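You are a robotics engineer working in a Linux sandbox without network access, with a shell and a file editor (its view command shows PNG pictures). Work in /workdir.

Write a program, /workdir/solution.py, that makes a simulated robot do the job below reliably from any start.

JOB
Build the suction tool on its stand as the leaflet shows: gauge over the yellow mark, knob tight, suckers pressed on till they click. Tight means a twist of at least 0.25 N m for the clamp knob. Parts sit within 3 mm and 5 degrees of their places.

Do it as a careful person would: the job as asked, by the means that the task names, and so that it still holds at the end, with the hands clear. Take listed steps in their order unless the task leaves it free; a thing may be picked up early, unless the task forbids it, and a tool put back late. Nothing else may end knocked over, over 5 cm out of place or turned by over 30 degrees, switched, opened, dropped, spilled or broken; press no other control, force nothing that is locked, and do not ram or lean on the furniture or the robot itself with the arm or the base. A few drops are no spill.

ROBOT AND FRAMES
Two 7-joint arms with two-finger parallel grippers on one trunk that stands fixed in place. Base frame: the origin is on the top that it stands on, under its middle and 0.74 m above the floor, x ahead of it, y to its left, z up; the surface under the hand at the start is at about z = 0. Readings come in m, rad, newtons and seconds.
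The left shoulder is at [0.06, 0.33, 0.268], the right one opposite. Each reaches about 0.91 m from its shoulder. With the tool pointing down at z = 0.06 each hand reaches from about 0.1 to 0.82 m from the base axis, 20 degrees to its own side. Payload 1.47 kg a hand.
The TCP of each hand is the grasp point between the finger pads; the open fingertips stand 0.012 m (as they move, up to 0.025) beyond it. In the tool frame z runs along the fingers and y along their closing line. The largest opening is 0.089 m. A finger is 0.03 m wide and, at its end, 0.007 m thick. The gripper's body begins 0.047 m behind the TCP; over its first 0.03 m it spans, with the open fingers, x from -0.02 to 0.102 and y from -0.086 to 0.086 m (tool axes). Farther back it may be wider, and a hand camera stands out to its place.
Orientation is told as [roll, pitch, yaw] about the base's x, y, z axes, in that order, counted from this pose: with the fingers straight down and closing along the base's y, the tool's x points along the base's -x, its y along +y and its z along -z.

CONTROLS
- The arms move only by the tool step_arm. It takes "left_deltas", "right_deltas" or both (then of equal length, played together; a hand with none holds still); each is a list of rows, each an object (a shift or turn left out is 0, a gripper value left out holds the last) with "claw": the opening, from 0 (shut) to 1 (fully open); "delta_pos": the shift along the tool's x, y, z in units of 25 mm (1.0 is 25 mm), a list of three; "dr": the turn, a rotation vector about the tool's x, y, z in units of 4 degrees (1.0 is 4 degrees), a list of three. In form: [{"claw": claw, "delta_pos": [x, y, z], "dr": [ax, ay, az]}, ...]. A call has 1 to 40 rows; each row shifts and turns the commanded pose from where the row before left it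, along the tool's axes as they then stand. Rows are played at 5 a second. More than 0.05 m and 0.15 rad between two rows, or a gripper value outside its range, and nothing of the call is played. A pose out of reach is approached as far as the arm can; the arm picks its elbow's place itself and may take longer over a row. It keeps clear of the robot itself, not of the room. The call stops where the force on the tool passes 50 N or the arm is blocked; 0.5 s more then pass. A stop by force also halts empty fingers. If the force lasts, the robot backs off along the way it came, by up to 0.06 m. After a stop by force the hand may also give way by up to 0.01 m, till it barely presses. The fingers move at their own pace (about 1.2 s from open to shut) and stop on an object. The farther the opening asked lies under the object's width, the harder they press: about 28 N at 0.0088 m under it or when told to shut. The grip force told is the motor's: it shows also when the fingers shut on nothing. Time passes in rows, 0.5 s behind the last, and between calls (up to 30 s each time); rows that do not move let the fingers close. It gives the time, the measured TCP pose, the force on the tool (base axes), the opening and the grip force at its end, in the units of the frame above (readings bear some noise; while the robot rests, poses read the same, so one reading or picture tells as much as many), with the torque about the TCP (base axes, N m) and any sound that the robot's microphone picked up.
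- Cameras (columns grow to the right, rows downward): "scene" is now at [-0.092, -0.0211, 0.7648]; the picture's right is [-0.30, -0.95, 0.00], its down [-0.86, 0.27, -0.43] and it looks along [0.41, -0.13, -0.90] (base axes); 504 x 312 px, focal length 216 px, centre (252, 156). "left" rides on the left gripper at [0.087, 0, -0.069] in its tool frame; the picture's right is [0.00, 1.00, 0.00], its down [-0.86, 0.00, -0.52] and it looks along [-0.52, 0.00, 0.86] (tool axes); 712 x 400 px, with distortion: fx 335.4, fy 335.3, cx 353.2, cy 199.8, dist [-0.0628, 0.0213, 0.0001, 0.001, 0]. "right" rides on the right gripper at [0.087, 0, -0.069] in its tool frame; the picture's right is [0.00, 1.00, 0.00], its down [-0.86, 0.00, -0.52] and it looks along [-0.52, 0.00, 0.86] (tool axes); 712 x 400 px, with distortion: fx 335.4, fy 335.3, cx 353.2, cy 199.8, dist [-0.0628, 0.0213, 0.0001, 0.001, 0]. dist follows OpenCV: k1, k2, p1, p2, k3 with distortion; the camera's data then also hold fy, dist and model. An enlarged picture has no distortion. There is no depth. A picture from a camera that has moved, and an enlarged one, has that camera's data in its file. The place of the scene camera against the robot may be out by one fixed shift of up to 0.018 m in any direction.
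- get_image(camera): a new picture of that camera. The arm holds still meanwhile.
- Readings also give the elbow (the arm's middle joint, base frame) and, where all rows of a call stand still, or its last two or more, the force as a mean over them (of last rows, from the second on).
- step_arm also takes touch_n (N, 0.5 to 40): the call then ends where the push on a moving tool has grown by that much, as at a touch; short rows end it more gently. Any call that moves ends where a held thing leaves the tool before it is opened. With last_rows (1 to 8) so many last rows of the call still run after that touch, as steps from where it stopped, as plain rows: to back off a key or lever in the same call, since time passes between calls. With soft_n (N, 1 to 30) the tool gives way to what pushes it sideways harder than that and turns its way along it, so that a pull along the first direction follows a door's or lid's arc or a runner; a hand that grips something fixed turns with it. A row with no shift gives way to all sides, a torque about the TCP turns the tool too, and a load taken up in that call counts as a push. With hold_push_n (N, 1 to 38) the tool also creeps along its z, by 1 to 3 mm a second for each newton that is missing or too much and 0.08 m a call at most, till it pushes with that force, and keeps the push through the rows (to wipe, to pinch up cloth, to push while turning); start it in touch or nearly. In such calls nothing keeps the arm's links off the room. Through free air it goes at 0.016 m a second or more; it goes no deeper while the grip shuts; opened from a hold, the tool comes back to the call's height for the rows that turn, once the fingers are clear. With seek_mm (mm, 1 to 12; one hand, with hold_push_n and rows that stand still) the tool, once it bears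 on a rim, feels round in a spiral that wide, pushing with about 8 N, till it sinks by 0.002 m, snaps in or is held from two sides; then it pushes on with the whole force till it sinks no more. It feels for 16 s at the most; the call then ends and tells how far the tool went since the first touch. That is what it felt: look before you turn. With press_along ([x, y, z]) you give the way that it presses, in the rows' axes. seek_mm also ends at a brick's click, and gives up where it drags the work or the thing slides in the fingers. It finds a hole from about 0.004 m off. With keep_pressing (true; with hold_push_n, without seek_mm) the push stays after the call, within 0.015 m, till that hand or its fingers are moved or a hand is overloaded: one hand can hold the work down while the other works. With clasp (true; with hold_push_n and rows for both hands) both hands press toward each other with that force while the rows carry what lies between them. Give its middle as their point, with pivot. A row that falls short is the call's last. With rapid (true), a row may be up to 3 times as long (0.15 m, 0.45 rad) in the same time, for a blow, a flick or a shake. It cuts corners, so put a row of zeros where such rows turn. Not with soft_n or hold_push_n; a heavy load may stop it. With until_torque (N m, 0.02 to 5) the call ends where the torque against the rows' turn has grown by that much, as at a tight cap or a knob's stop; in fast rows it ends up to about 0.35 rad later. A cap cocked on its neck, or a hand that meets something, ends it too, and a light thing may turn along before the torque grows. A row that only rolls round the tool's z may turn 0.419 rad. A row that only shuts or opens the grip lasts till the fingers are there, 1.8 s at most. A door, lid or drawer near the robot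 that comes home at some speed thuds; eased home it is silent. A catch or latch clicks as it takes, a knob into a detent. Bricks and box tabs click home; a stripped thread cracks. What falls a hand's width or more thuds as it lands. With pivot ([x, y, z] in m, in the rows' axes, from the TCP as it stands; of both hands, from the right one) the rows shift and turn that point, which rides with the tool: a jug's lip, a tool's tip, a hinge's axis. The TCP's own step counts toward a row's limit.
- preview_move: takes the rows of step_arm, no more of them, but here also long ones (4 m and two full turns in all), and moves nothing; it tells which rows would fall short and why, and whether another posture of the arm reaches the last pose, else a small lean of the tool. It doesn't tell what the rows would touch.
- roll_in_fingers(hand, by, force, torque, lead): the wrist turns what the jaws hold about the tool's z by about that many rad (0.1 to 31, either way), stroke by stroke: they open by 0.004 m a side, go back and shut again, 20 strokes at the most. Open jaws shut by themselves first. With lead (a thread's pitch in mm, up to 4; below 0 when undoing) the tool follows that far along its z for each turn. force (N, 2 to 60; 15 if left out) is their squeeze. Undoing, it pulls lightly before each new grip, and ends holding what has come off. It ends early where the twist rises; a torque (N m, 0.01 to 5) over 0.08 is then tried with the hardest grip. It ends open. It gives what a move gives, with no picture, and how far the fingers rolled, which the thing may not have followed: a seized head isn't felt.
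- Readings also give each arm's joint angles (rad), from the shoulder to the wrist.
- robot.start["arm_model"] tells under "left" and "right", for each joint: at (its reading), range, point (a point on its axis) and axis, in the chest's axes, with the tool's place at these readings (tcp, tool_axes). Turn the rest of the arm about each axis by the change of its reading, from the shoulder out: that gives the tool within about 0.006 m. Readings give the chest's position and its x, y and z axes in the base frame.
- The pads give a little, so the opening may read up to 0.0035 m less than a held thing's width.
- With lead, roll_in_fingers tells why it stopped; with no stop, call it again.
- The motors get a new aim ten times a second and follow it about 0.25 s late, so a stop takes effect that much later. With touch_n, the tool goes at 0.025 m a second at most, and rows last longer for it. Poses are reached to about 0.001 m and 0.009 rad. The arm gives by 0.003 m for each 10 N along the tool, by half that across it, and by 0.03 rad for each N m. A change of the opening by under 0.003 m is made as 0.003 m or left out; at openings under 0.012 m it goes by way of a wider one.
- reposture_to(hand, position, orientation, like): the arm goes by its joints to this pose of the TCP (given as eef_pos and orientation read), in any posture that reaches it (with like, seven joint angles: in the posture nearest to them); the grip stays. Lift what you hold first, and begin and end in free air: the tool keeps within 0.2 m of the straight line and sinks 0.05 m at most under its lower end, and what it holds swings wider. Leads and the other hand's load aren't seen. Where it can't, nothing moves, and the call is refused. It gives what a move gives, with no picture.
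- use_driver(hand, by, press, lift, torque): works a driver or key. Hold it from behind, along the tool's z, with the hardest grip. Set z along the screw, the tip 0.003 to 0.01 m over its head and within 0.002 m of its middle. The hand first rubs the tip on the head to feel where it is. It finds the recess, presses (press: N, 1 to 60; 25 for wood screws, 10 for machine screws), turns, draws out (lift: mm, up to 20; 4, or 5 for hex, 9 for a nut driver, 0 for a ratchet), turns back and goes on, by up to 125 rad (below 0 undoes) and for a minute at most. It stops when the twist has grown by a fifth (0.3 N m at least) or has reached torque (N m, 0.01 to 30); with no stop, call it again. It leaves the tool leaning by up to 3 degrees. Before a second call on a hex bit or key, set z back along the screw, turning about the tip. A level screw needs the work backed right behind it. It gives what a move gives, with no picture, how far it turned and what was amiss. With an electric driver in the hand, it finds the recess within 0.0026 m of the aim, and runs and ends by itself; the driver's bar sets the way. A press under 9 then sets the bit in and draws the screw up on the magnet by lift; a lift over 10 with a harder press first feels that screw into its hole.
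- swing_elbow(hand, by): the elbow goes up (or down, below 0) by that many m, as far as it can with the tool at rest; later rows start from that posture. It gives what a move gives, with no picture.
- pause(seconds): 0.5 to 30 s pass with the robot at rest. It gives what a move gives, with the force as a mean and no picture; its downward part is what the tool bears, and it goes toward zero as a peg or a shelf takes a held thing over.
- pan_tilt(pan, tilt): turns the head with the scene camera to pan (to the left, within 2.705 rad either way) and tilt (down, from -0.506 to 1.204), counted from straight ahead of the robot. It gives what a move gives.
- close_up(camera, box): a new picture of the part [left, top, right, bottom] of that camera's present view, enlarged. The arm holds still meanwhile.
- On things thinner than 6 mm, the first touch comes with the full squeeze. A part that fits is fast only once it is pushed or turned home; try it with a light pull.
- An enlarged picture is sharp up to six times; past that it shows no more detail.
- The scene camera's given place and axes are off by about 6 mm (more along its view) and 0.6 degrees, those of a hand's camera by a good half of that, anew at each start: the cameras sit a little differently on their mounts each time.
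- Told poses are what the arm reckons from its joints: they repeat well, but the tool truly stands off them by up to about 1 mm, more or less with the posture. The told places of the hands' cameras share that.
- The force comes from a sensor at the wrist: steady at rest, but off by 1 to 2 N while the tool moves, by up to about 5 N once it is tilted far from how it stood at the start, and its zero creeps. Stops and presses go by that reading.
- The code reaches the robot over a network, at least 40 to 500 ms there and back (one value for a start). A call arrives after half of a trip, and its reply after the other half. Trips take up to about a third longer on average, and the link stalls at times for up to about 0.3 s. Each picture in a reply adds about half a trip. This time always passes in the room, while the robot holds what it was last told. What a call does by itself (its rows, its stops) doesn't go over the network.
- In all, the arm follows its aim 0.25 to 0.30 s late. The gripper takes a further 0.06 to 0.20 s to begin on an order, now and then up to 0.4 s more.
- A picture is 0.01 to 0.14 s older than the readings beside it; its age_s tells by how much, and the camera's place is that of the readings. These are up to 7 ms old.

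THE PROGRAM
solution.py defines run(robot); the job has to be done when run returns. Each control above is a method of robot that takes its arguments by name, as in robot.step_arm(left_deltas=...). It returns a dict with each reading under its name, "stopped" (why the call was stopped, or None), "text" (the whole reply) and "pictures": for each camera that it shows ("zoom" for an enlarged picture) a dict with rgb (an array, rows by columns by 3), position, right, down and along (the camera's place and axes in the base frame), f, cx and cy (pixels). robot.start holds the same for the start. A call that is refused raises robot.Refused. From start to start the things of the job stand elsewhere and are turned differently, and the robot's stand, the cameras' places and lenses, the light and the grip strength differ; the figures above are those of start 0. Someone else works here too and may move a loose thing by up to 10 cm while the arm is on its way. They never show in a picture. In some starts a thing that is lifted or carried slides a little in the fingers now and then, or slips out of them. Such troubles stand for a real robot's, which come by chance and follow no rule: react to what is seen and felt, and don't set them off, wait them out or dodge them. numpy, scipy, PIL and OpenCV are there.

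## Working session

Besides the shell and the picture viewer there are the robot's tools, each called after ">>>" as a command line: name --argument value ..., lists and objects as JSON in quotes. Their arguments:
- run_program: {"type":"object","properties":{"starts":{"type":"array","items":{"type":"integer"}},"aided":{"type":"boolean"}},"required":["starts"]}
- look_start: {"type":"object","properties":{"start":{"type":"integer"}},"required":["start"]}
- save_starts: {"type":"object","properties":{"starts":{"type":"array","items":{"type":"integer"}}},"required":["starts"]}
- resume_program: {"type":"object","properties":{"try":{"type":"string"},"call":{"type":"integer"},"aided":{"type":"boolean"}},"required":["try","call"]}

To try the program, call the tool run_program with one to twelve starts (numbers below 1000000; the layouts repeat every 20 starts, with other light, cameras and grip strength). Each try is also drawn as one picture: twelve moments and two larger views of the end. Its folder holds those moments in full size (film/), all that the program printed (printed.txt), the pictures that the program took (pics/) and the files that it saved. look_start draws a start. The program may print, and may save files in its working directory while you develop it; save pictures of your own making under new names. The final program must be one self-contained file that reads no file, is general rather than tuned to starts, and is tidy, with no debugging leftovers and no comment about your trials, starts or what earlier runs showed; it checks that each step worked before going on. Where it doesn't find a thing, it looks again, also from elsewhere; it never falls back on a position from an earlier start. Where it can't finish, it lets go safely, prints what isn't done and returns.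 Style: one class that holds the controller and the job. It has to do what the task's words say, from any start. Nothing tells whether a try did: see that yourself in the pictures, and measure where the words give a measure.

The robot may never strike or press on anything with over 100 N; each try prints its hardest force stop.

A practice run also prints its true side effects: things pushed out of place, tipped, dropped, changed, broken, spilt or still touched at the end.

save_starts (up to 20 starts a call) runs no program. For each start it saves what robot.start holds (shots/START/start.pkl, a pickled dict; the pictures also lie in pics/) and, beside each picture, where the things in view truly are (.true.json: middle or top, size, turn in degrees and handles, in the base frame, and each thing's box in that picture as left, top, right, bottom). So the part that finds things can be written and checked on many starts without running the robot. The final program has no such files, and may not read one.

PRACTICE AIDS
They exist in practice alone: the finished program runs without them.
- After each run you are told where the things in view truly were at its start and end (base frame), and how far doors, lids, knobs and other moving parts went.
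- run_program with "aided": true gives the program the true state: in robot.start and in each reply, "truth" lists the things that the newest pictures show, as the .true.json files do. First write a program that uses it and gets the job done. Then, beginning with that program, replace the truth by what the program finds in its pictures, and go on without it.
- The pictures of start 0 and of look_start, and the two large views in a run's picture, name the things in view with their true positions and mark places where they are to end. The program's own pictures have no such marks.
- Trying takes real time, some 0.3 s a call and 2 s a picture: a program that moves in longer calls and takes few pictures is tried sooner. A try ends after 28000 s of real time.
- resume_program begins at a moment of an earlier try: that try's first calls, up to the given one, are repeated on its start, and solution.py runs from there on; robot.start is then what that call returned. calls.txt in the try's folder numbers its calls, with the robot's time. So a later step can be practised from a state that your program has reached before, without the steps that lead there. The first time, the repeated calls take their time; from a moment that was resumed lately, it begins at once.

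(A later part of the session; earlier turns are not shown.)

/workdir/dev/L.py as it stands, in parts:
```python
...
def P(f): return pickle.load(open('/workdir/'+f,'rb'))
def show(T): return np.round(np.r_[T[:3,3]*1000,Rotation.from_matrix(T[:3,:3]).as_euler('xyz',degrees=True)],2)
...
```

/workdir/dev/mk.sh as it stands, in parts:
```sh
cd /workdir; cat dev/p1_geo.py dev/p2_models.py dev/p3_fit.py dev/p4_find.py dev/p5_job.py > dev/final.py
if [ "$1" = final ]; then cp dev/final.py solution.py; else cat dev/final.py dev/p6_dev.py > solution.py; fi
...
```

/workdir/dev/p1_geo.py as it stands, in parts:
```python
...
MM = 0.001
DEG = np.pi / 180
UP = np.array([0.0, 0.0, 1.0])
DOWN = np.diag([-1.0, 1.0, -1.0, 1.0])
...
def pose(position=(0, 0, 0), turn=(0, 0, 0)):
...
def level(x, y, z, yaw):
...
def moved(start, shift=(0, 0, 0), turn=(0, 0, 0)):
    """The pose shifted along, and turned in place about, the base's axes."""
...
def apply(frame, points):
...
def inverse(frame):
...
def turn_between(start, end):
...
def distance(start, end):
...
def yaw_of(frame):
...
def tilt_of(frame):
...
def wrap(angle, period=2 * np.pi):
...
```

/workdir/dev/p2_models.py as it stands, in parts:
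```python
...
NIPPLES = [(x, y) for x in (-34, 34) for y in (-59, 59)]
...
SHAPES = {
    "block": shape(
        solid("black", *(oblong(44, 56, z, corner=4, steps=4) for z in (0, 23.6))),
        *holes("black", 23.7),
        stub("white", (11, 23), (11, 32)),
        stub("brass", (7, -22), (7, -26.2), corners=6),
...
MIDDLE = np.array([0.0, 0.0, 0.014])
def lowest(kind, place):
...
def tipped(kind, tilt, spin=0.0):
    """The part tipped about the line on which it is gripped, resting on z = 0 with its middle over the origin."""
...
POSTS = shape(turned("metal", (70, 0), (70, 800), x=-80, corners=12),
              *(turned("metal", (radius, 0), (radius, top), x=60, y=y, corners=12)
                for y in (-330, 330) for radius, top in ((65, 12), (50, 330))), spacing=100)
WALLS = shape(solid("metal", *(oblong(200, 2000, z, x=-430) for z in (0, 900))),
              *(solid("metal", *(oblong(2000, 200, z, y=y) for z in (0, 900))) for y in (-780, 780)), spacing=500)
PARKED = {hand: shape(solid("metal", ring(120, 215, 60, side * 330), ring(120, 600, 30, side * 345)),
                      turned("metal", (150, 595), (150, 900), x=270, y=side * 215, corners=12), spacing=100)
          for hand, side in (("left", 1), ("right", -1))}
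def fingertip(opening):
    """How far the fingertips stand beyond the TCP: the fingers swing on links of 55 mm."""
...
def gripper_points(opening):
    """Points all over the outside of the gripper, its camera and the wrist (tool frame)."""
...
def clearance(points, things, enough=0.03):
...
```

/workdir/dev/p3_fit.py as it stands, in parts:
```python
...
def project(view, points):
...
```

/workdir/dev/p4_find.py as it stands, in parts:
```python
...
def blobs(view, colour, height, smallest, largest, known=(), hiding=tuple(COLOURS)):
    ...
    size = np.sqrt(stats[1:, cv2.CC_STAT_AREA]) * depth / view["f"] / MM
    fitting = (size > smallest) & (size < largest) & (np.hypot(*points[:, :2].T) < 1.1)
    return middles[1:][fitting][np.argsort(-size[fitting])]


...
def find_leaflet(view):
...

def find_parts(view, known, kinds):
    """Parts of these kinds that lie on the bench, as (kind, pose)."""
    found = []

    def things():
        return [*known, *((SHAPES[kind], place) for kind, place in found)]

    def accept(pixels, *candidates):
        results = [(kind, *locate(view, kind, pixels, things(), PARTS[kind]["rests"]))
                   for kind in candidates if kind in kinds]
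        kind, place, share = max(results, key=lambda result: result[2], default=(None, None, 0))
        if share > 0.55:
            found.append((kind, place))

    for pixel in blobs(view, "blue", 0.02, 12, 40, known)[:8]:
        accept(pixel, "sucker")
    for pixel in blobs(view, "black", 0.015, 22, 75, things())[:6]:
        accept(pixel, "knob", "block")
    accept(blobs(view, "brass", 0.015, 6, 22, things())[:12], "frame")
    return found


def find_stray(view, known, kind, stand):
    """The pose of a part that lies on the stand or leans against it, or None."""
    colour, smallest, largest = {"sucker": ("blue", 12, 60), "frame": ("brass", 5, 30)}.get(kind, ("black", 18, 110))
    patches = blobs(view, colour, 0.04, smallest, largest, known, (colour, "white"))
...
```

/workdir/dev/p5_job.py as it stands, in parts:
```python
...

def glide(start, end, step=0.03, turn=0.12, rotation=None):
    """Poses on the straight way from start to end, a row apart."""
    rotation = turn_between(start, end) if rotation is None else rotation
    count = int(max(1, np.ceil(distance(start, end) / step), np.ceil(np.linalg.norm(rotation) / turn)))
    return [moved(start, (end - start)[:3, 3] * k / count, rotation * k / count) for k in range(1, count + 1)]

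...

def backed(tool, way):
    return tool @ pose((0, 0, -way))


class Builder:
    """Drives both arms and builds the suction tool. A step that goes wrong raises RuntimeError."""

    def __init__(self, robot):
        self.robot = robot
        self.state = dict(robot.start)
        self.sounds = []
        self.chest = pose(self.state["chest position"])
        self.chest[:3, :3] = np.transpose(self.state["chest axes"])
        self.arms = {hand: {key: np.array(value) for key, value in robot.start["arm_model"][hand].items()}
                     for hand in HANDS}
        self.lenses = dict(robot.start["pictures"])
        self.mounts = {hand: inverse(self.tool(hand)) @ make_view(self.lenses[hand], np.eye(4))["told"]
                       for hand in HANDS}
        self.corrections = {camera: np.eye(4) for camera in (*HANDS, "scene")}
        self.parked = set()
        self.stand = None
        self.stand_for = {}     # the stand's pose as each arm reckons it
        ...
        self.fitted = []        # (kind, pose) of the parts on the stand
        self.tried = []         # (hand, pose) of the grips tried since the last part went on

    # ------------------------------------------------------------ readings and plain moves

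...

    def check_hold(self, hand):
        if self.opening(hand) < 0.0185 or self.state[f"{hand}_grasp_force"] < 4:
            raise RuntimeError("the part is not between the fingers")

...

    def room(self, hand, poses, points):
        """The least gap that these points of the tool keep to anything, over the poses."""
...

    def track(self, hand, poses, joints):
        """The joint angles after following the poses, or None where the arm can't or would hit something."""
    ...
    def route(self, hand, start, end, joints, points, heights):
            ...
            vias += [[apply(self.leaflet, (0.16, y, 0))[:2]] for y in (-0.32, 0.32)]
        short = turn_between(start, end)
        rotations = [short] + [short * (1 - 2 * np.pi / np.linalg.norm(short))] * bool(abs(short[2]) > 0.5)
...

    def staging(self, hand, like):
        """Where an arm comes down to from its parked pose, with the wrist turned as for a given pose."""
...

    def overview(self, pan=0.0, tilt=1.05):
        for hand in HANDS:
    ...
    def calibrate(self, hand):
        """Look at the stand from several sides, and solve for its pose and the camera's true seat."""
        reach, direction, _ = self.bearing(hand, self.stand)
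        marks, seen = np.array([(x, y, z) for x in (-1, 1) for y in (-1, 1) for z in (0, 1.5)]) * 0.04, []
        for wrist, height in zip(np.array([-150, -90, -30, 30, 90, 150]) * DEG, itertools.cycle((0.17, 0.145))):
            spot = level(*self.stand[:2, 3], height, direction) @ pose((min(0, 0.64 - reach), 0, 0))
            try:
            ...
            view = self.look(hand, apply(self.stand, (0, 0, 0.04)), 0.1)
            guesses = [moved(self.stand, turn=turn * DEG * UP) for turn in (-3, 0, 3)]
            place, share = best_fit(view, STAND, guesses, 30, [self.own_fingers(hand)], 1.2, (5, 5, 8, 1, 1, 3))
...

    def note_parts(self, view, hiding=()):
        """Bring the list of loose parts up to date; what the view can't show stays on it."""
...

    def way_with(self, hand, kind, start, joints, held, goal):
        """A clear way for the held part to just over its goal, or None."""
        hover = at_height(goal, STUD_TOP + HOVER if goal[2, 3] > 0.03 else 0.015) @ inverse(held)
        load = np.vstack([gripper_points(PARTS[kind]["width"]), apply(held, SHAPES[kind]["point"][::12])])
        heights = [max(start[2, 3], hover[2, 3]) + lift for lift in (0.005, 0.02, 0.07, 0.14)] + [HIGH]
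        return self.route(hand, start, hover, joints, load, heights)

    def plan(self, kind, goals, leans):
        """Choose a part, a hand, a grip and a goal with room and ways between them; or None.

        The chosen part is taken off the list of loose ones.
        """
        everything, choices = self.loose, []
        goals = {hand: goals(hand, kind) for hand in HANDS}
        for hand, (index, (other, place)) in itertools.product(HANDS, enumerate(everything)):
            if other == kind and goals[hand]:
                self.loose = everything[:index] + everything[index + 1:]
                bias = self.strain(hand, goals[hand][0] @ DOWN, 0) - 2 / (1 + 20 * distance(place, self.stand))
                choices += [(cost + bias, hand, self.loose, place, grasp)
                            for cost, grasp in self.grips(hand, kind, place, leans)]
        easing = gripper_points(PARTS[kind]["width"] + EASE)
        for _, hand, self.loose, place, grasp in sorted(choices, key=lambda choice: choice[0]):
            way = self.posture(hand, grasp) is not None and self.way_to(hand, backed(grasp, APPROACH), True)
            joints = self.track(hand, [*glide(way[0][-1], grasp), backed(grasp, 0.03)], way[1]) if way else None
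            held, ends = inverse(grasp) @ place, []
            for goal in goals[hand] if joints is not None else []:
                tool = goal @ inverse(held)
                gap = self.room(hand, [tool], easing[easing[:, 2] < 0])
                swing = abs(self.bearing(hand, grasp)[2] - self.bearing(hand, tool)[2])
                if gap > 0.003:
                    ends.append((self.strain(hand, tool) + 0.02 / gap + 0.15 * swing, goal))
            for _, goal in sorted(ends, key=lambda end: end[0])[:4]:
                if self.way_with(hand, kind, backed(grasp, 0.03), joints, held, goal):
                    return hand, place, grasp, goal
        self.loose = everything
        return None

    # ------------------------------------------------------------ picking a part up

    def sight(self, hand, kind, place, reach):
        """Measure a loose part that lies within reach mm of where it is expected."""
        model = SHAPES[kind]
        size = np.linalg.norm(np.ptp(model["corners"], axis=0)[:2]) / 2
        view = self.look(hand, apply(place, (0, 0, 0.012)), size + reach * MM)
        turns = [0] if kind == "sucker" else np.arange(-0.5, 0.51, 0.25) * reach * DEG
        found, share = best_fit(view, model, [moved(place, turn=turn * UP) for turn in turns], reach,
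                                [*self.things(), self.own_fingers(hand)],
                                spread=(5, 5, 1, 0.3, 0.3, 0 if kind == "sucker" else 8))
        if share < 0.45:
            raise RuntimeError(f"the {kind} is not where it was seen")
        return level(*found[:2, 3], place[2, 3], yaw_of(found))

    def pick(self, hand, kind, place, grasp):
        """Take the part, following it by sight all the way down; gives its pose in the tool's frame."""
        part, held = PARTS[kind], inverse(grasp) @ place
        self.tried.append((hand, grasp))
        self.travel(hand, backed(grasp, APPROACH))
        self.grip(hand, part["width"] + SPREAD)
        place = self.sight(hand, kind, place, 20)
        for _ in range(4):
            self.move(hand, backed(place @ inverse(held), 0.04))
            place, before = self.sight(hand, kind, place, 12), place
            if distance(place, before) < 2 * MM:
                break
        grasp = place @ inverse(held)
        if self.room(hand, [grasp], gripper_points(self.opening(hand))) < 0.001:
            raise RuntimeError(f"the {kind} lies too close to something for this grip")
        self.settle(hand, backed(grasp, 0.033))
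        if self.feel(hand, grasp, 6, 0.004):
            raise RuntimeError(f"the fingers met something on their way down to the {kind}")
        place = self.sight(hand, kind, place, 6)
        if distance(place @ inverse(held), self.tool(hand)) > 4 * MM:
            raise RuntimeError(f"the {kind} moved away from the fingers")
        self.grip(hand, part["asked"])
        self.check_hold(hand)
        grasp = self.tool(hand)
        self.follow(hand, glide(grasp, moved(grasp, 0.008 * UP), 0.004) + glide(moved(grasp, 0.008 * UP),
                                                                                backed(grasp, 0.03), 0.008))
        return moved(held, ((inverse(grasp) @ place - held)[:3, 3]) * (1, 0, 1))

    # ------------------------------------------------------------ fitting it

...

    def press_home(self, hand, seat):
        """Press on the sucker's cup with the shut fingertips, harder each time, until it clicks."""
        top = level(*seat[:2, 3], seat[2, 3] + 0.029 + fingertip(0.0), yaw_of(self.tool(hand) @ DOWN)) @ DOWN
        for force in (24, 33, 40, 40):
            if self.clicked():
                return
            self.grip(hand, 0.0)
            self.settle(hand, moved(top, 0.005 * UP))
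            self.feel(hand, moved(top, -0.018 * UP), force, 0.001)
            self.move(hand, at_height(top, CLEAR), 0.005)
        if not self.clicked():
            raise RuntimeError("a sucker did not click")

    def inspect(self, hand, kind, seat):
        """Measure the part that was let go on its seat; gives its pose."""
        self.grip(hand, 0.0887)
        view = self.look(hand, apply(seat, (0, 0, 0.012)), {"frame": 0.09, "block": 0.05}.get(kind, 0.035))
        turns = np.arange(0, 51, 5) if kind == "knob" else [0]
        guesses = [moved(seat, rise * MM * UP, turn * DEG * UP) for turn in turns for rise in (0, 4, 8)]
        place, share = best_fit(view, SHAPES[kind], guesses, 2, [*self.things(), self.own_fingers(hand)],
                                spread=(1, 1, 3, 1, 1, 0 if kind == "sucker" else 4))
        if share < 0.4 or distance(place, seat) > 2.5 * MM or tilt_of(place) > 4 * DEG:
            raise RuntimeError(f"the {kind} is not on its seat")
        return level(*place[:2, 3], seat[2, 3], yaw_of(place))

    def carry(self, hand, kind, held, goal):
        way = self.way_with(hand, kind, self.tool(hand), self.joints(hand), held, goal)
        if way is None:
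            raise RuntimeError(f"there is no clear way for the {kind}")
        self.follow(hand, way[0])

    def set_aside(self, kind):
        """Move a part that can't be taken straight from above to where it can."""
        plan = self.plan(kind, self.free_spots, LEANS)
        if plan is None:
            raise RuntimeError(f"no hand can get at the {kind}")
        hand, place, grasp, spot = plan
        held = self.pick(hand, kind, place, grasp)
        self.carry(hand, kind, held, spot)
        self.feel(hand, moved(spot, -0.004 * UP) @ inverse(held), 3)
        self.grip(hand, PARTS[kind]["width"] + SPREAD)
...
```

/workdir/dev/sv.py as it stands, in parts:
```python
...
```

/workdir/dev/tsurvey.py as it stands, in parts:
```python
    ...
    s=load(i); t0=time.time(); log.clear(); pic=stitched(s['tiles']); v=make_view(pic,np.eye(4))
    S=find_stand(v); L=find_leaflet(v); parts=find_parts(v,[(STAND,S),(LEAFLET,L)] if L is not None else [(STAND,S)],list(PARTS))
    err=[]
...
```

View /workdir/dev/t.png

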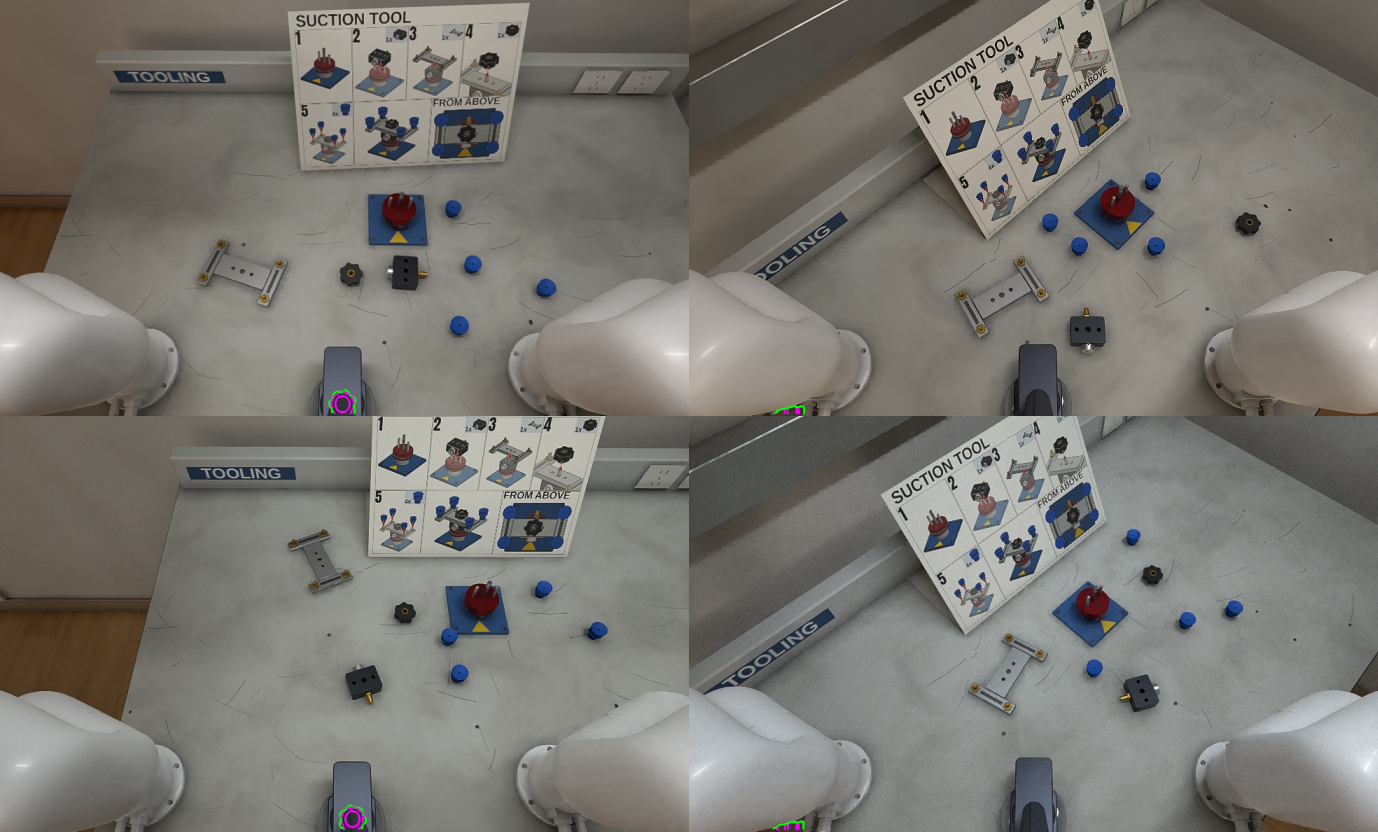

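```bash
cd /workdir && cp dev/p5_job.py dev/p5_old.txt && python3 - <<'E'
import re
s=open('dev/p4_find.py').read()
a=s.index('def find_parts'); 
s=s[:a]+'''def find_parts(view, known, kinds):
    """Parts that lie on the bench, as (kind, pose): of each kind, as many as are named in kinds at most."""
    found = []

    def things():
        return [*known, *((SHAPES[kind], place) for _, kind, place in found)]

    def accept(pixels, *candidates):
        results = [(kind, *locate(view, kind, pixels, things(), PARTS[kind]["rests"]))
                   for kind in candidates if kind in kinds]
        kind, place, share = max(results, key=lambda result: result[2], default=(None, None, 0))
        if share > 0.55 and clearance(apply(place, SHAPES[kind]["corners"]), known) > -0.005:
            found.append((share, kind, place))

    for pixel in blobs(view, "blue", 0.02, 12, 40, known)[:8]:
        accept(pixel, "sucker")
    for pixel in blobs(view, "black", 0.015, 22, 75, things())[:6]:
        accept(pixel, "knob", "block")
    accept(blobs(view, "brass", 0.015, 6, 22, things())[:12], "frame")
    found.sort(key=lambda result: -result[0])
    return [part for kind in PARTS for part in [(kind, place) for _, other, place in found
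                                                if other == kind][:kinds.count(kind)]]


'''+s[s.index('def find_stray'):]
s=s.replace("(np.hypot(*points[:, :2].T) < 1.1)","(np.hypot(*points[:, :2].T) < 1.1) & (points[:, 0] > 0.02)")
open('dev/p4_find.py','w').write(s)

s=open('dev/p5_job.py').read()
def sub(a,b,new):
    global s
    i=s.index(a); j=s.index(b,i) if b else len(s)
    s=s[:i]+new+s[j:]
sub('LEANS =','def glide','''LEANS = np.arange(-12, 14) * np.pi / 13
STEEPEST = 60 * DEG  # the tool never leans farther than this
TIGHT = 0.42        # N m, safely over what the knob needs
PITCH = 1.25        # mm, of the stud's thread
STEPS = ["block", "frame", "knob"] + ["sucker"] * len(NIPPLES)


''')
sub('def backed','class Builder','''def backed(tool, way):
    return tool @ pose((0, 0, -way))


def raised(place):
    """Whether a part in this pose is up on the stand, not down on the bench."""
    return apply(place, MIDDLE)[2] > 0.045


def upset(place):
    return tilt_of(place) > 10 * DEG


def lifted(kind, place, grasp):
    """Where the tool first goes with a part that it has gripped."""
    if raised(place):
        return moved(grasp, max(0.01, STUD_TOP + HOVER - lowest(kind, place)) * UP)
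    return backed(grasp, 0.03)


''')
s=s.replace('''        self.tried = []         # (hand, pose) of the grips tried since the last part went on
''','''        self.tried = []         # (hand, pose) of the grips tried since the last part went on
        self.doubted = []       # poses in which a part was expected but not seen
''')
sub('    def room(','    def track(','''    def room(self, hand, poses, points, floor=-0.002):
        """The least gap that these points of the tool keep to anything over the poses; none under the floor."""
        points = np.vstack([apply(frame, points) for frame in poses])
        fixed = [(POSTS, np.eye(4)), (PARKED[HANDS[hand == "left"]], np.eye(4)), (WALLS, self.stand)]
        return clearance(points, [*self.things(), *fixed]) if points[:, 2].min() > floor else 0.0

''')
sub('        short = turn_between(start, end)','    def staging','''        short = wrap(2 * np.arctan2(*Rotation.from_rotvec(turn_between(start, end)).as_quat()[2:]))
        swing = turn_between(start, moved(end, turn=-short * UP))
        twists = [short] + [short - np.sign(short) * 2 * np.pi] * bool(abs(short) > 0.5)
        for via, height, twist in itertools.product(vias, heights, twists):
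            stops = np.array([start[:2, 3], *via, end[:2, 3]])
            lengths = np.r_[0, np.cumsum(np.linalg.norm(np.diff(stops, axis=0), axis=1) + 1e-6)]
            count = int(max(lengths[-1] / 0.025, np.hypot(twist, np.linalg.norm(swing)) / 0.09) * 1.25) + 2
            shares = np.cumsum(np.minimum(np.minimum(np.arange(1, count + 1), np.arange(count, 0, -1)), count / 5))
            across = [moved(moved(start, turn=swing * share),
                            (*(np.interp(share * lengths[-1], lengths, axis) - axis[0] for axis in stops.T),
                             height - start[2, 3]), twist * share * UP) for share in shares / shares[-1]]
            ends = glide(start, at_height(start, height), 0.02), glide(across[-1], end, 0.02)
            if (self.room(hand, across, points, 0.01) > 0.012
                    and self.room(hand, [*ends[0], *ends[1]], points) > 0.001):
                poses = [*ends[0], *across, *ends[1]]
                final = self.track(hand, poses, joints)
                if final is not None:
                    return poses, final
        return None

''')
s=s.replace('''def glide(start, end, step=0.03, turn=0.12, rotation=None):
    """Poses on the straight way from start to end, a row apart."""
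    rotation = turn_between(start, end) if rotation is None else rotation
''','''def glide(start, end, step=0.03, turn=0.12):
    """Poses on the straight way from start to end, a row apart."""
    rotation = turn_between(start, end)
''')
s=s.replace('''    def check_hold(self, hand):
        if self.opening(hand) < 0.0185 or self.state[f"{hand}_grasp_force"] < 4:
''','''    def holds(self, hand):
        return self.opening(hand) > 0.0185 and self.state[f"{hand}_grasp_force"] > 4

    def check_hold(self, hand):
        if not self.holds(hand):
''')
sub('    def overview(','    def overview(','''    def circle(self, hand, point, radius, wrists=(-90, 30, 150)):
        """Views of a point from over it, with the wrist turned to each of these angles that can be reached."""
        reach, direction, _ = self.bearing(hand, pose(point))
        for wrist, height in zip(wrists, itertools.cycle((0.17, 0.155))):
            spot = level(*point[:2], height, direction) @ pose((np.clip(reach, 0.25, 0.64) - reach, 0, 0))
            try:
                self.travel(hand, spot @ level(0, 0, 0, wrist * DEG + np.pi) @ DOWN)
            except RuntimeError:
                continue
            yield self.look(hand, point, radius)

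''')
sub('        reach, direction, _ = self.bearing(hand, self.stand)','            guesses = [moved(self.stand','''        marks, seen = np.array([(x, y, z) for x in (-1, 1) for y in (-1, 1) for z in (0, 1.5)]) * 0.04, []
        for view in self.circle(hand, apply(self.stand, (0, 0, 0.04)), 0.1, range(-150, 151, 60)):
''')
sub('    def note_parts(','    def way_with(','''    def count(self, kind):
        return sum(other == kind for other, _ in self.loose)

    def note_parts(self, view, hand=None):
        """Bring the list of loose parts up to date from a hand's view, or from the scene camera's.

        Parts that the view can't show stay on the list.
        """
        due = STEPS[len(self.fitted):]
        known = self.things(loose=False) + ([self.own_fingers(hand)] if hand else [])
        found = [(kind, place) for kind, place in find_parts(view, known, due)
                 if hand or all(distance(place, at) > 0.008 for at in self.doubted)]
        hidden, older, self.loose = covered(view, known), self.loose, found
        for kind, place in older:
            pixels = project(view, apply(place, SHAPES[kind]["corners"]))
            shown = in_picture(view, pixels).all() and not hidden[tuple(pixels.astype(int).T[::-1])].any()
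            again = any(other == kind and distance(at, place) < 0.025 for other, at in found)
            if not shown and not again and not raised(place) and self.count(kind) < due.count(kind):
                self.loose.append((kind, place))
        if hand and self.count(due[0]) < due.count(due[0]):
            stray = find_stray(view, [*self.things(), self.own_fingers(hand)], due[0], self.stand)
            self.loose += [] if stray is None else [(due[0], stray)]

    def surveys(self):
        """Views in which to look for parts, each with its hand: the likeliest first, then from ever other places."""
        for hand in set(self.stand_for) - self.parked:
            yield self.look(hand, apply(self.tool(hand), (0, 0, 0.1)), 1.0), hand
        view = self.overview()
        leaflet = find_leaflet(view)
        self.leaflet = self.leaflet if leaflet is None else leaflet
        yield view, None
        places = [place[:3, 3] for place in self.doubted[-1:]] + [apply(self.stand, (0, 0, 0.04))]
        places += [apply(self.stand, (x, y, 0)) for x in (-0.05, 0.2) for y in (-0.3, 0.3)]
        for number, point in enumerate(places):
            hand = min(self.stand_for, key=lambda hand: self.strain(hand, pose(point) @ DOWN, 0))
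            yield from ((view, hand) for view in self.circle(hand, point, 0.13 if point[2] > 0.03 else 1.0))
            if number == len(places) - 5:
                yield from ((self.overview(pan, tilt), None) for pan, tilt in ((0.6, 1.1), (-0.6, 1.1), (0, 0.7)))

    def search_for(self, kind):
        """Look round until every part of this kind that is still to be fitted has been seen."""
        for view, hand in self.surveys():
            self.note_parts(view, hand)
            if self.count(kind) == STEPS[len(self.fitted):].count(kind):
                return
        if not self.count(kind):
            raise LookupError(f"no loose {kind} was found")

    # ------------------------------------------------------------ choosing a grip

    def seats(self, hand, kind):
        """The poses in which a part of this kind may be fitted."""
        middles = [self.stand_for[hand]]
        if kind == "sucker":
            middles = [dict(self.fitted)["frame"] @ level(x * MM, y * MM, 0, 0) for x, y in NIPPLES]
            middles = [middle for middle in middles if all(
                other != kind or np.hypot(*(middle - place)[:2, 3]) > 0.01 for other, place in self.fitted)]
        turns = {"block": 1, "frame": 2}.get(kind, 24)
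        return [at_height(middle, PARTS[kind]["seat"]) @ level(0, 0, 0, 2 * np.pi * k / turns)
                for middle in middles for k in range(turns)]

    def free_spots(self, hand, kind, tilts=(0,)):
        """Poses on the bare bench from which a part is easy to take."""
        radius, spots = np.linalg.norm(SHAPES[kind]["corners"][:, :2], axis=1).max(), []
        for x, y in itertools.product(np.arange(0, 0.29, 0.035), np.arange(-0.28, 0.29, 0.035)):
            spot = self.stand @ level(x, y, 0, 0)
            column = apply(spot, [(0, 0, z) for z in (0.005, 0.02, 0.08, 0.11)])
            gap = clearance(column, [*self.things(), (POSTS, np.eye(4))], radius + 0.08) - radius
            strain = min(self.strain(fitter, spot @ DOWN, 0) for fitter in self.stand_for)
            if gap > 0.025 and strain < 1:
                spots.append((2 * strain + self.strain(hand, spot @ DOWN, 0) + np.hypot(x, y) + 0.1 / gap, spot))
        chosen = []
        for _, spot in sorted(spots, key=lambda spot: spot[0]):
            chosen += [spot] if all(distance(spot, other) > 0.06 for other in chosen) else []
        return [spot @ level(0, 0, 0, yaw) @ tipped(kind, tilt)
                for spot in chosen[:5] for yaw in np.arange(0, 360, 30) * DEG for tilt in tilts]

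    def lying_spots(self, hand, kind):
        """The same for a part on its side, which is half way for one that lies upside down."""
        return self.free_spots(hand, kind, [side * tilt for tilt in PARTS[kind]["rests"][1:2] for side in (-1, 1)])

    def grips(self, hand, kind, place, leans):
        """The grips on a part that have room, as cost, tool pose and the part's pose in the tool's frame."""
        part = PARTS[kind]
        points, tip = gripper_points(part["width"] + SPREAD), fingertip(part["width"])
        for spin, flip, lean in itertools.product(range(part["alike"]), range(1 + part["alike"] % 2), leans):
            spun = place @ level(0, 0, 0, 2 * np.pi * spin / part["alike"])
            grasp = (spun @ level(0, 0, part["tips"] + 0.008, part["yaw"] + np.pi * flip) @ DOWN
                     @ pose(turn=(0, lean, 0)) @ pose((0, 0, 0.008 - tip)))
            if tilt_of(grasp @ DOWN) > STEEPEST or abs(grasp[2, 1]) > (0.14 if kind == "sucker" else 0.6):
                continue
            corners = [(x, 0, tip) for x in (-0.015, 0.015)]
            for ground in [np.eye(4)] + [spun] * bool(abs(lean) < STEEPEST):
                under = 0.0015 - apply(inverse(ground) @ grasp, corners)[:, 2].min()
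                grasp = moved(grasp, max(0, under) * ground[:3, 2])
            gap = self.room(hand, [backed(grasp, way) for way in (0, 0.02, 0.05)], points)
            if gap > 0.004:
                again = sum(hand == tried and distance(grasp, at) < 0.015
                            and np.linalg.norm(turn_between(grasp, at)) < 0.4 for tried, at in self.tried)
                leaning = 2 * tilt_of(grasp @ DOWN) + min(abs(lean), 1) ** 2 * 4 * upset(place)
                yield self.strain(hand, grasp) + 0.03 / gap + leaning + again, grasp, inverse(grasp) @ spun

    def ends(self, hand, kind, grasp, held, goals):
        """The goals at which the hand has room to let the part go, the handiest first."""
        easing, ends = gripper_points(PARTS[kind]["width"] + EASE), []
        for goal in goals:
            tool = goal @ inverse(held)
            gap = tilt_of(tool @ DOWN) < STEEPEST and self.room(hand, [tool], easing[easing[:, 2] < 0])
            if gap > 0.003:
                swing = abs(self.bearing(hand, grasp)[2] - self.bearing(hand, tool)[2])
                ends.append((self.strain(hand, tool) + 0.02 / gap + 0.15 * swing, goal))
        return [goal for _, goal in sorted(ends, key=lambda end: end[0])]

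''')
sub('    def way_with(','    # ------------------------------------------------------------ picking','''    def way_with(self, hand, kind, start, joints, held, goal):
        """A clear way for the held part to just over its goal, or None."""
        hover = (at_height(goal, STUD_TOP + HOVER) if raised(goal) else moved(goal, 0.015 * UP)) @ inverse(held)
        load = np.vstack([gripper_points(PARTS[kind]["width"]), apply(held, SHAPES[kind]["point"][::12])])
        heights = [max(start[2, 3], hover[2, 3]) + lift for lift in (0.005, 0.02, 0.07, 0.14)] + [HIGH]
        return self.route(hand, start, hover, joints, load, heights)

    def plan(self, kind, goals, leans, wanted=None):
        """Choose a part, a hand, a grip and a goal with room and ways between them; or None.

        The chosen part is taken off the list of loose ones.
        """
        everything, choices = self.loose, []
        parts = [index for index, (other, place) in enumerate(everything)
                 if other == kind and (wanted is None or wanted(place))]
        for hand in self.stand_for if parts else []:
            self.loose = everything
            places = goals(hand, kind)
            for index in parts if places else []:
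                self.loose, place = everything[:index] + everything[index + 1:], everything[index][1]
                bias = self.strain(hand, pose(places[0][:3, 3]) @ DOWN, 0) - 2 / (1 + 20 * distance(place, self.stand))
                choices += [(cost + bias, hand, self.loose, grasp, held, places)
                            for cost, grasp, held in self.grips(hand, kind, place, leans)]
        for _, hand, self.loose, grasp, held, places in sorted(choices, key=lambda choice: choice[0])[:200]:
            ends = self.ends(hand, kind, grasp, held, places)
            way = ends and self.posture(hand, grasp) is not None and self.way_to(hand, backed(grasp, APPROACH), True)
            start = lifted(kind, grasp @ held, grasp)
            joints = self.track(hand, [*glide(way[0][-1], grasp), start], way[1]) if way else None
            for goal in ends[:6] if joints is not None else []:
                if self.way_with(hand, kind, start, joints, held, goal):
                    return hand, grasp, held, goal
        self.loose = everything
        return None

''')
sub('    def sight(','    # ------------------------------------------------------------ fitting it','''    def sight(self, hand, kind, place, reach):
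        """Measure a loose part that lies within reach mm of where it is expected."""
        model, middle = SHAPES[kind], apply(place, MIDDLE)
        view = self.look(hand, middle, np.linalg.norm(np.ptp(model["corners"], axis=0)[:2]) / 2 + reach * MM)
        round_ = kind == "sucker" and abs(place[2, 2]) > 0.98
        turns = [0] if round_ else np.arange(-0.5, 0.51, 0.25) * reach * DEG * (1 + upset(place))
        guesses = [pose(middle, turn * UP) @ pose(-middle) @ place for turn in turns]
        flat = abs(lowest(kind, place)) < MM and min(abs(tilt_of(place) - rest) for rest in PARTS[kind]["rests"]) < DEG
        spread = (5, 5, *((1, 0.3, 0.3) if flat else (6, 6, 6)), 0 if round_ else 8)
        found, share = best_fit(view, model, guesses, reach, [*self.things(), self.own_fingers(hand)], spread=spread)
        if share < 0.45:
            self.doubted.append(place)
            raise RuntimeError(f"the {kind} is not where it was seen")
        if flat:
            return moved(place, (found - place)[:3, 3] * (1, 1, 0), turn_between(place, found) * UP)
        return found

    def pick(self, hand, kind, grasp, held):
        """Grip the part, following it by sight all the way down; gives its pose in the tool's frame."""
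        self.tried.append((hand, grasp))
        self.travel(hand, backed(grasp, APPROACH))
        self.grip(hand, PARTS[kind]["width"] + SPREAD)
        place = self.sight(hand, kind, grasp @ held, 20)
        for _ in range(4):
            self.move(hand, backed(place @ inverse(held), 0.04))
            place, before = self.sight(hand, kind, place, 12), place
            if distance(place, before) < 2 * MM:
                break
        grasp = place @ inverse(held)
        if self.room(hand, [grasp], gripper_points(self.opening(hand))) < 0.001:
            raise RuntimeError(f"the {kind} lies too close to something for this grip")
        self.settle(hand, backed(grasp, 0.033))
        if self.feel(hand, grasp, 6, 0.004):
            raise RuntimeError(f"the fingers met something on their way down to the {kind}")
        place = self.sight(hand, kind, place, 6)
        if distance(place @ inverse(held), self.tool(hand)) > 4 * MM:
            raise RuntimeError(f"the {kind} moved away from the fingers")
        self.grip(hand, PARTS[kind]["asked"])
        self.check_hold(hand)
        return moved(held, ((inverse(self.tool(hand)) @ place - held)[:3, 3]) * (1, 0, 1))

    def lift(self, hand, kind, held):
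        """Lift the gripped part; tells whether it came. One that is fast on the stand is left there."""
        grasp = self.tool(hand)
        goal = lifted(kind, grasp @ held, grasp)
        if not raised(grasp @ held):
            clear = moved(grasp, 0.008 * UP)
            self.follow(hand, glide(grasp, clear, 0.004) + glide(clear, goal, 0.008))
        elif self.feel(hand, goal, 8):
            self.move(hand, grasp, 0.002)
            return False
        return True

    def carry(self, hand, kind, held, goal):
        way = self.way_with(hand, kind, self.tool(hand), self.joints(hand), held, goal)
        if way is None:
            raise RuntimeError(f"there is no clear way for the {kind}")
        self.follow(hand, way[0])

    def set_down(self, hand, kind, held, spot):
        self.carry(hand, kind, held, spot)
        self.feel(hand, moved(spot, -0.004 * UP) @ inverse(held), 3)
        self.grip(hand, PARTS[kind]["width"] + SPREAD)
        self.move(hand, backed(self.tool(hand), APPROACH), 0.01)
        self.loose.append((kind, spot))

    def put_back(self, hand, kind, held):
        """Set a part that is still in the fingers down on the bench, if there is a way."""
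        spots = self.free_spots(hand, kind) if self.holds(hand) else []
        for spot in self.ends(hand, kind, self.tool(hand), held, spots)[:10]:
            if self.way_with(hand, kind, self.tool(hand), self.joints(hand), held, spot):
                self.set_down(hand, kind, held, spot)
                return

''')
sub('    def press_home(',None,'''    def press_home(self, hand, seat):
        """Press on the sucker's cup with the shut fingertips, harder each time; tells whether it clicked."""
        top = level(*seat[:2, 3], seat[2, 3] + 0.029 + fingertip(0.0), yaw_of(self.tool(hand) @ DOWN)) @ DOWN
        for force in (24, 33, 40, 40):
            if self.clicked():
                break
            self.grip(hand, 0.0)
            self.settle(hand, moved(top, 0.005 * UP))
            self.feel(hand, moved(top, -0.018 * UP), force, 0.001)
            self.move(hand, at_height(top, CLEAR), 0.005)
        return self.clicked()

    def inspect(self, hand, kind, seat):
        """Measure the part that was let go on its seat, from other sides if need be; gives its pose."""
        self.grip(hand, 0.0887)
        point, radius = apply(seat, MIDDLE), {"frame": 0.09, "block": 0.05}.get(kind, 0.035)
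        turns = np.arange(0, 51, 5) if kind == "knob" else [0]
        guesses = [moved(seat, rise * MM * UP, turn * DEG * UP) for turn in turns for rise in (0, 4, 8)]
        for view in itertools.chain([self.look(hand, point, radius)], self.circle(hand, point, radius)):
            place, share = best_fit(view, SHAPES[kind], guesses, 2, [*self.things(), self.own_fingers(hand)],
                                    spread=(1, 1, 3, 1, 1, 0 if kind == "sucker" else 4))
            if share > 0.4 and distance(place, seat) < 2.5 * MM and tilt_of(place) < 4 * DEG:
                return level(*place[:2, 3], seat[2, 3], yaw_of(place))
        raise RuntimeError(f"the {kind} is not on its seat")

    # ------------------------------------------------------------ the job, step by step

    def next_move(self, kind):
        """Right a part that has fallen over; else fit one; else move one to where it can be taken from above."""
        plan = (self.plan(kind, self.free_spots, LEANS, upset) or self.plan(kind, self.seats, [0])
                or self.plan(kind, self.lying_spots, LEANS, upset) or self.plan(kind, self.free_spots, LEANS))
        if plan is None:
            raise RuntimeError(f"no hand can get at the {kind}")
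        return plan

    def fit_part(self, kind):
        self.search_for(kind)
        hand, grasp, held, goal = self.next_move(kind)
        held = self.pick(hand, kind, grasp, held)
        self.sounds.clear()
        fast = not self.lift(hand, kind, held)
        if fast:
            place = self.tool(hand) @ held
            goal = min(self.seats(hand, kind), key=lambda seat: np.linalg.norm(seat - place))
            if kind in ("block", "frame") or np.hypot(*(goal - place)[:2, 3]) > 0.005:
                raise RuntimeError(f"the {kind} is caught on the stand")
        else:
            try:
                if not raised(goal):
                    self.set_down(hand, kind, held, goal)
                    return
                self.carry(hand, kind, held, goal)
                held, goal = self.insert(hand, kind, held, goal)
            except RuntimeError:
                self.put_back(hand, kind, held)
                raise
        if kind == "knob":
            self.tighten(hand, goal)
        self.release(hand, kind)
        if kind == "sucker" and not self.press_home(hand, goal) and not fast:
            raise RuntimeError("a sucker did not click")
        self.fitted.append((kind, self.inspect(hand, kind, goal)))
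        self.tried, self.doubted = [], []
        self.park(hand)

    def let_go(self):
        """Open the hands that are at work, and draw them back far enough to see what lies there."""
        for hand in set(HANDS) - self.parked:
            self.grip(hand, self.opening(hand) + 0.015)
            back = backed(self.tool(hand), 0.05)
            self.play(hand, glide(self.tool(hand), back, 0.01) + glide(back, at_height(back, max(back[2, 3], CLEAR))))
            self.grip(hand, 0.0887)

    def build(self):
        try:
            self.find_workplace()
            self.park(next(iter(set(HANDS) - self.parked), HANDS[0]))
            for _ in range(30):
                if len(self.fitted) == len(STEPS):
                    break
                try:
                    self.fit_part(STEPS[len(self.fitted)])
                except RuntimeError as setback:
                    print(f"Setback: {setback}.")
                    self.let_go()
        except (RuntimeError, LookupError) as failure:
            print(f"Giving up: {failure}.")
        self.let_go()
        for hand in HANDS:
            self.park(hand)
        left = STEPS[len(self.fitted):]
        print(f"Not fitted: {', '.join(left)}." if left else "The suction tool is built.")


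def run(robot):
    Builder(robot).build()
''')
open('dev/p5_job.py','w').write(s)
E
sed -i 's/list(PARTS))$/["block","frame","knob"]+["sucker"]*4)/' dev/tsurvey.py
cat > dev/tplan.py <<'E'
exec(open('/workdir/dev/L.py').read()); exec(open('/workdir/dev/p5_job.py').read())
import sys
lay=P('dev/layouts.pkl')
def setup(i):
    r=types.SimpleNamespace(start=P(f'shots/{i}/start.pkl')); b=Builder(r); L=lay[i]; sh=pose((*-L['shift'],0))
    b.stand=sh@L['S']; b.leaflet=sh@L['L']; b.loose=[(k,sh@p) for k,p in L['parts']]; b.stand_for={h:b.stand for h in HANDS}; b.parked=set(HANDS)
    return b
def play(b,n=12):
    out=[]
    for _ in range(n):
        if len(b.fitted)==7: break
        kind=STEPS[len(b.fitted)]
        try: h,g,held,goal=b.next_move(kind)
        except RuntimeError: out.append('FAIL '+str([show(p).round().tolist() for k,p in b.loose if k==kind])); break
        gap=b.room(h,[g],gripper_points(PARTS[kind]['width']+.024)); B=b.bearing(h,g); B2=b.bearing(h,goal@inverse(held))
        if raised(goal): out.append(f'{kind[0]}{h[0]} r{B[0]*100:.0f} g{gap*1000:.0f} w{np.degrees(B[2]):.0f}>{np.degrees(B2[2]):.0f}'); b.fitted.append((kind,goal))
        else: out.append(f'MOVE {h[0]} g{gap*1000:.0f} lean{np.degrees(tilt_of(g@DOWN)):.0f}>{np.degrees(tilt_of(goal@inverse(held)@DOWN)):.0f} {show(g@held)[:2].round()}>{show(goal)[:2].round()}'); b.loose.append((kind,goal))
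    return out
if __name__=='__main__' and 'tplan' in sys.argv[0]:
  for i in [int(a) for a in sys.argv[1:]] or range(20):
    t=time.time(); print(i,'|'.join(play(setup(i))),round(time.time()-t))
E
(python3 dev/tsurvey.py > /tmp/sv.txt 2>&1 &) ; python3 dev/tplan.py; cat /tmp/sv.txt
```

```text
0 bl r47 g11 w-25>56|fr r54 g30 w-1>50|kl r38 g28 w-87>-34|sl r59 g25 w-3>-4|sr r32 g13 w-113>-104|MOVE r g30 lean28>28 [ 129. -191.]>[166. -65.]|sl r41 g30 w-1>49|MOVE r g30 lean28>28 [ 195. -350.]>[166. -65.]|sl r41 g30 w-1>63 12
1 br r32 g11 w-45>4|fr r48 g30 w-131>-86|kr r40 g17 w-24>-11|sr r47 g28 w-24>-16|sl r50 g28 w-51>-44|sl r54 g30 w-1>-53|sr r47 g30 w5>-3 5
2 bl r42 g30 w-99>-75|fr r41 g30 w49>103|kr r27 g30 w8>-2|sr r40 g18 w40>3|sl r58 g20 w-81>-70|sr r36 g6 w-62>-40|MOVE r g30 lean42>42 [268. -76.]>[ 423. -370.]|sr r37 g30 w7>25 10
3 MOVE r g30 lean28>28 [ 177. -265.]>[ 373. -470.]|br r34 g30 w-21>13|fr r35 g30 w46>103|kr r40 g13 w35>13|sr r46 g30 w-7>-6|sr r48 g19 w-167>-72|sr r67 g30 w-3>3|sr r41 g6 w-65>-10 3
4 br r35 g30 w-60>3|fl r32 g28 w10>10|kr r37 g13 w-79>-72|sr r43 g30 w-0>-2|sl r55 g30 w-4>-23|sr r53 g30 w-5>-4|sr r58 g30 w-60>-36 2
5 bl r41 g30 w25>-81|fl r36 g30 w25>9|MOVE r g17 lean28>28 [ 387. -202.]>[159.  11.]|kl r33 g30 w6>9|sr r40 g30 w-7>2|sr r22 g30 w1>2|MOVE l g10 lean14>14 [447. -62.]>[ 208. -187.]|sl r54 g30 w14>5|MOVE l g9 lean42>42 [396.  -9.]>[ 208. -187.]|sl r54 g30 w14>-64 17
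6 MOVE l g30 lean28>28 [218. 314.]>[130.  61.]|bl r28 g30 w75>-155|fl r43 g30 w-36>-65|kl r41 g7 w-8>-5|sl r34 g30 w55>73|sl r46 g30 w7>7|MOVE r g30 lean28>28 [190. 221.]>[270.  25.]|sl r37 g30 w-5>1|MOVE l g12 lean28>28 [423. 275.]>[341. 410.]|sl r29 g30 w-1>1 39
7 br r35 g30 w-43>166|fr r60 g30 w-17>76|kr r39 g23 w34>1|sr r31 g30 w-3>-3|sr r23 g30 w128>39|sr r37 g9 w-36>-25|MOVE l g25 lean42>42 [ 319. -185.]>[251. -42.]|sr r35 g30 w3>-4 8
8 br r32 g30 w-78>-28|fl r45 g30 w32>-34|kr r25 g28 w-79>-73|sr r27 g30 w-3>-3|sr r42 g18 w-85>-78|sl r56 g30 w-4>55|MOVE r g29 lean42>42 [400. -48.]>[216. -81.]|sr r29 g30 w2>8 5
9 bl r49 g21 w15>-82|fr r41 g30 w43>101|kl r63 g30 w-20>-7|sr r31 g30 w18>2|sr r37 g30 w7>6|sr r54 g30 w-1>2|MOVE r g27 lean42>42 [ 443. -182.]>[ 333. -310.]|sr r27 g30 w-5>2 9
10 br r27 g22 w24>11|fr r37 g30 w-28>-79|kr r32 g22 w-121>-19|sr r48 g30 w3>3|sr r56 g30 w60>62|sr r59 g30 w-7>-9|MOVE r g20 lean42>42 [ 403. -196.]>[ 381. -309.]|sr r32 g30 w-4>2 5
11 MOVE l g25 lean55>55 [ 211. -295.]>[ 160. -160.]|bl r50 g30 w3>103|fr r34 g30 w67>111|kr r30 g16 w-92>-69|sr r54 g30 w-3>-2|sr r39 g23 w-49>-48|sr r60 g30 w-7>-5|sr r56 g15 w-57>32 16
12 bl r50 g30 w36>104|fr r44 g30 w-22>-77|kr r42 g30 w-11>-2|sr r31 g30 w-7>-6|sr r54 g30 w42>33|sr r50 g30 w4>2|MOVE r g26 lean28>28 [ 451. -169.]>[ 346. -346.]|sr r29 g30 w3>5 5
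13 bl r55 g12 w22>104|fr r40 g30 w-18>-77|kr r50 g30 w-10>-2|sr r45 g30 w1>2|sr r30 g25 w78>9|sr r42 g18 w-46>-12|MOVE r g12 lean42>42 [ 279. -120.]>[ 396. -348.]|sr r34 g30 w3>5 12
14 bl r54 g30 w0>-82|fl r34 g30 w26>8|kr r42 g30 w-25>-19|sr r30 g30 w-6>2|sr r52 g30 w3>2|sr r33 g30 w-3>2|sr r29 g6 w101>20 3
15 br r32 g30 w15>143|fr r49 g30 w-85>-127|MOVE r g12 lean28>28 [ 109. -238.]>[219.  24.]|kr r39 g30 w-5>-7|sl r50 g15 w111>6|sl r63 g15 w-20>58|sr r33 g14 w82>96|MOVE r g11 lean28>28 [366. -71.]>[219.  24.]|sl r34 g30 w33>70 64
16 bl r48 g30 w-17>99|fl r35 g30 w15>9|kr r38 g30 w-42>-34|sr r50 g30 w-9>-9|sr r46 g18 w-50>-58|sr r48 g10 w154>3|MOVE r g30 lean42>42 [ 390. -234.]>[ 381. -361.]|sr r32 g30 w5>2 4
17 br r37 g13 w-61>4|fl r32 g30 w40>15|MOVE l g22 lean28>28 [297. -11.]>[  64. -161.]|MOVE r g30 lean28>28 [  64. -161.]>[90. 12.]|kl r32 g30 w31>30|sr r34 g30 w7>0|sr r45 g30 w1>-2|sr r27 g30 w2>-6|sr r55 g30 w-25>-22 19
18 MOVE r g30 lean28>28 [ 129. -185.]>[ 348. -495.]|br r33 g30 w-15>-167|fr r44 g30 w22>-77|kr r36 g13 w-43>-32|sr r34 g30 w-27>-40|sr r29 g30 w41>18|sr r55 g30 w-52>3|sr r58 g30 w-0>25 2
19 br r24 g30 w75>20|fr r36 g30 w88>110|kr r66 g30 w-6>-10|sr r52 g30 w-3>-3|sr r33 g30 w4>1|sr r53 g30 w-0>-4|sl r58 g15 w72>70 3
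```

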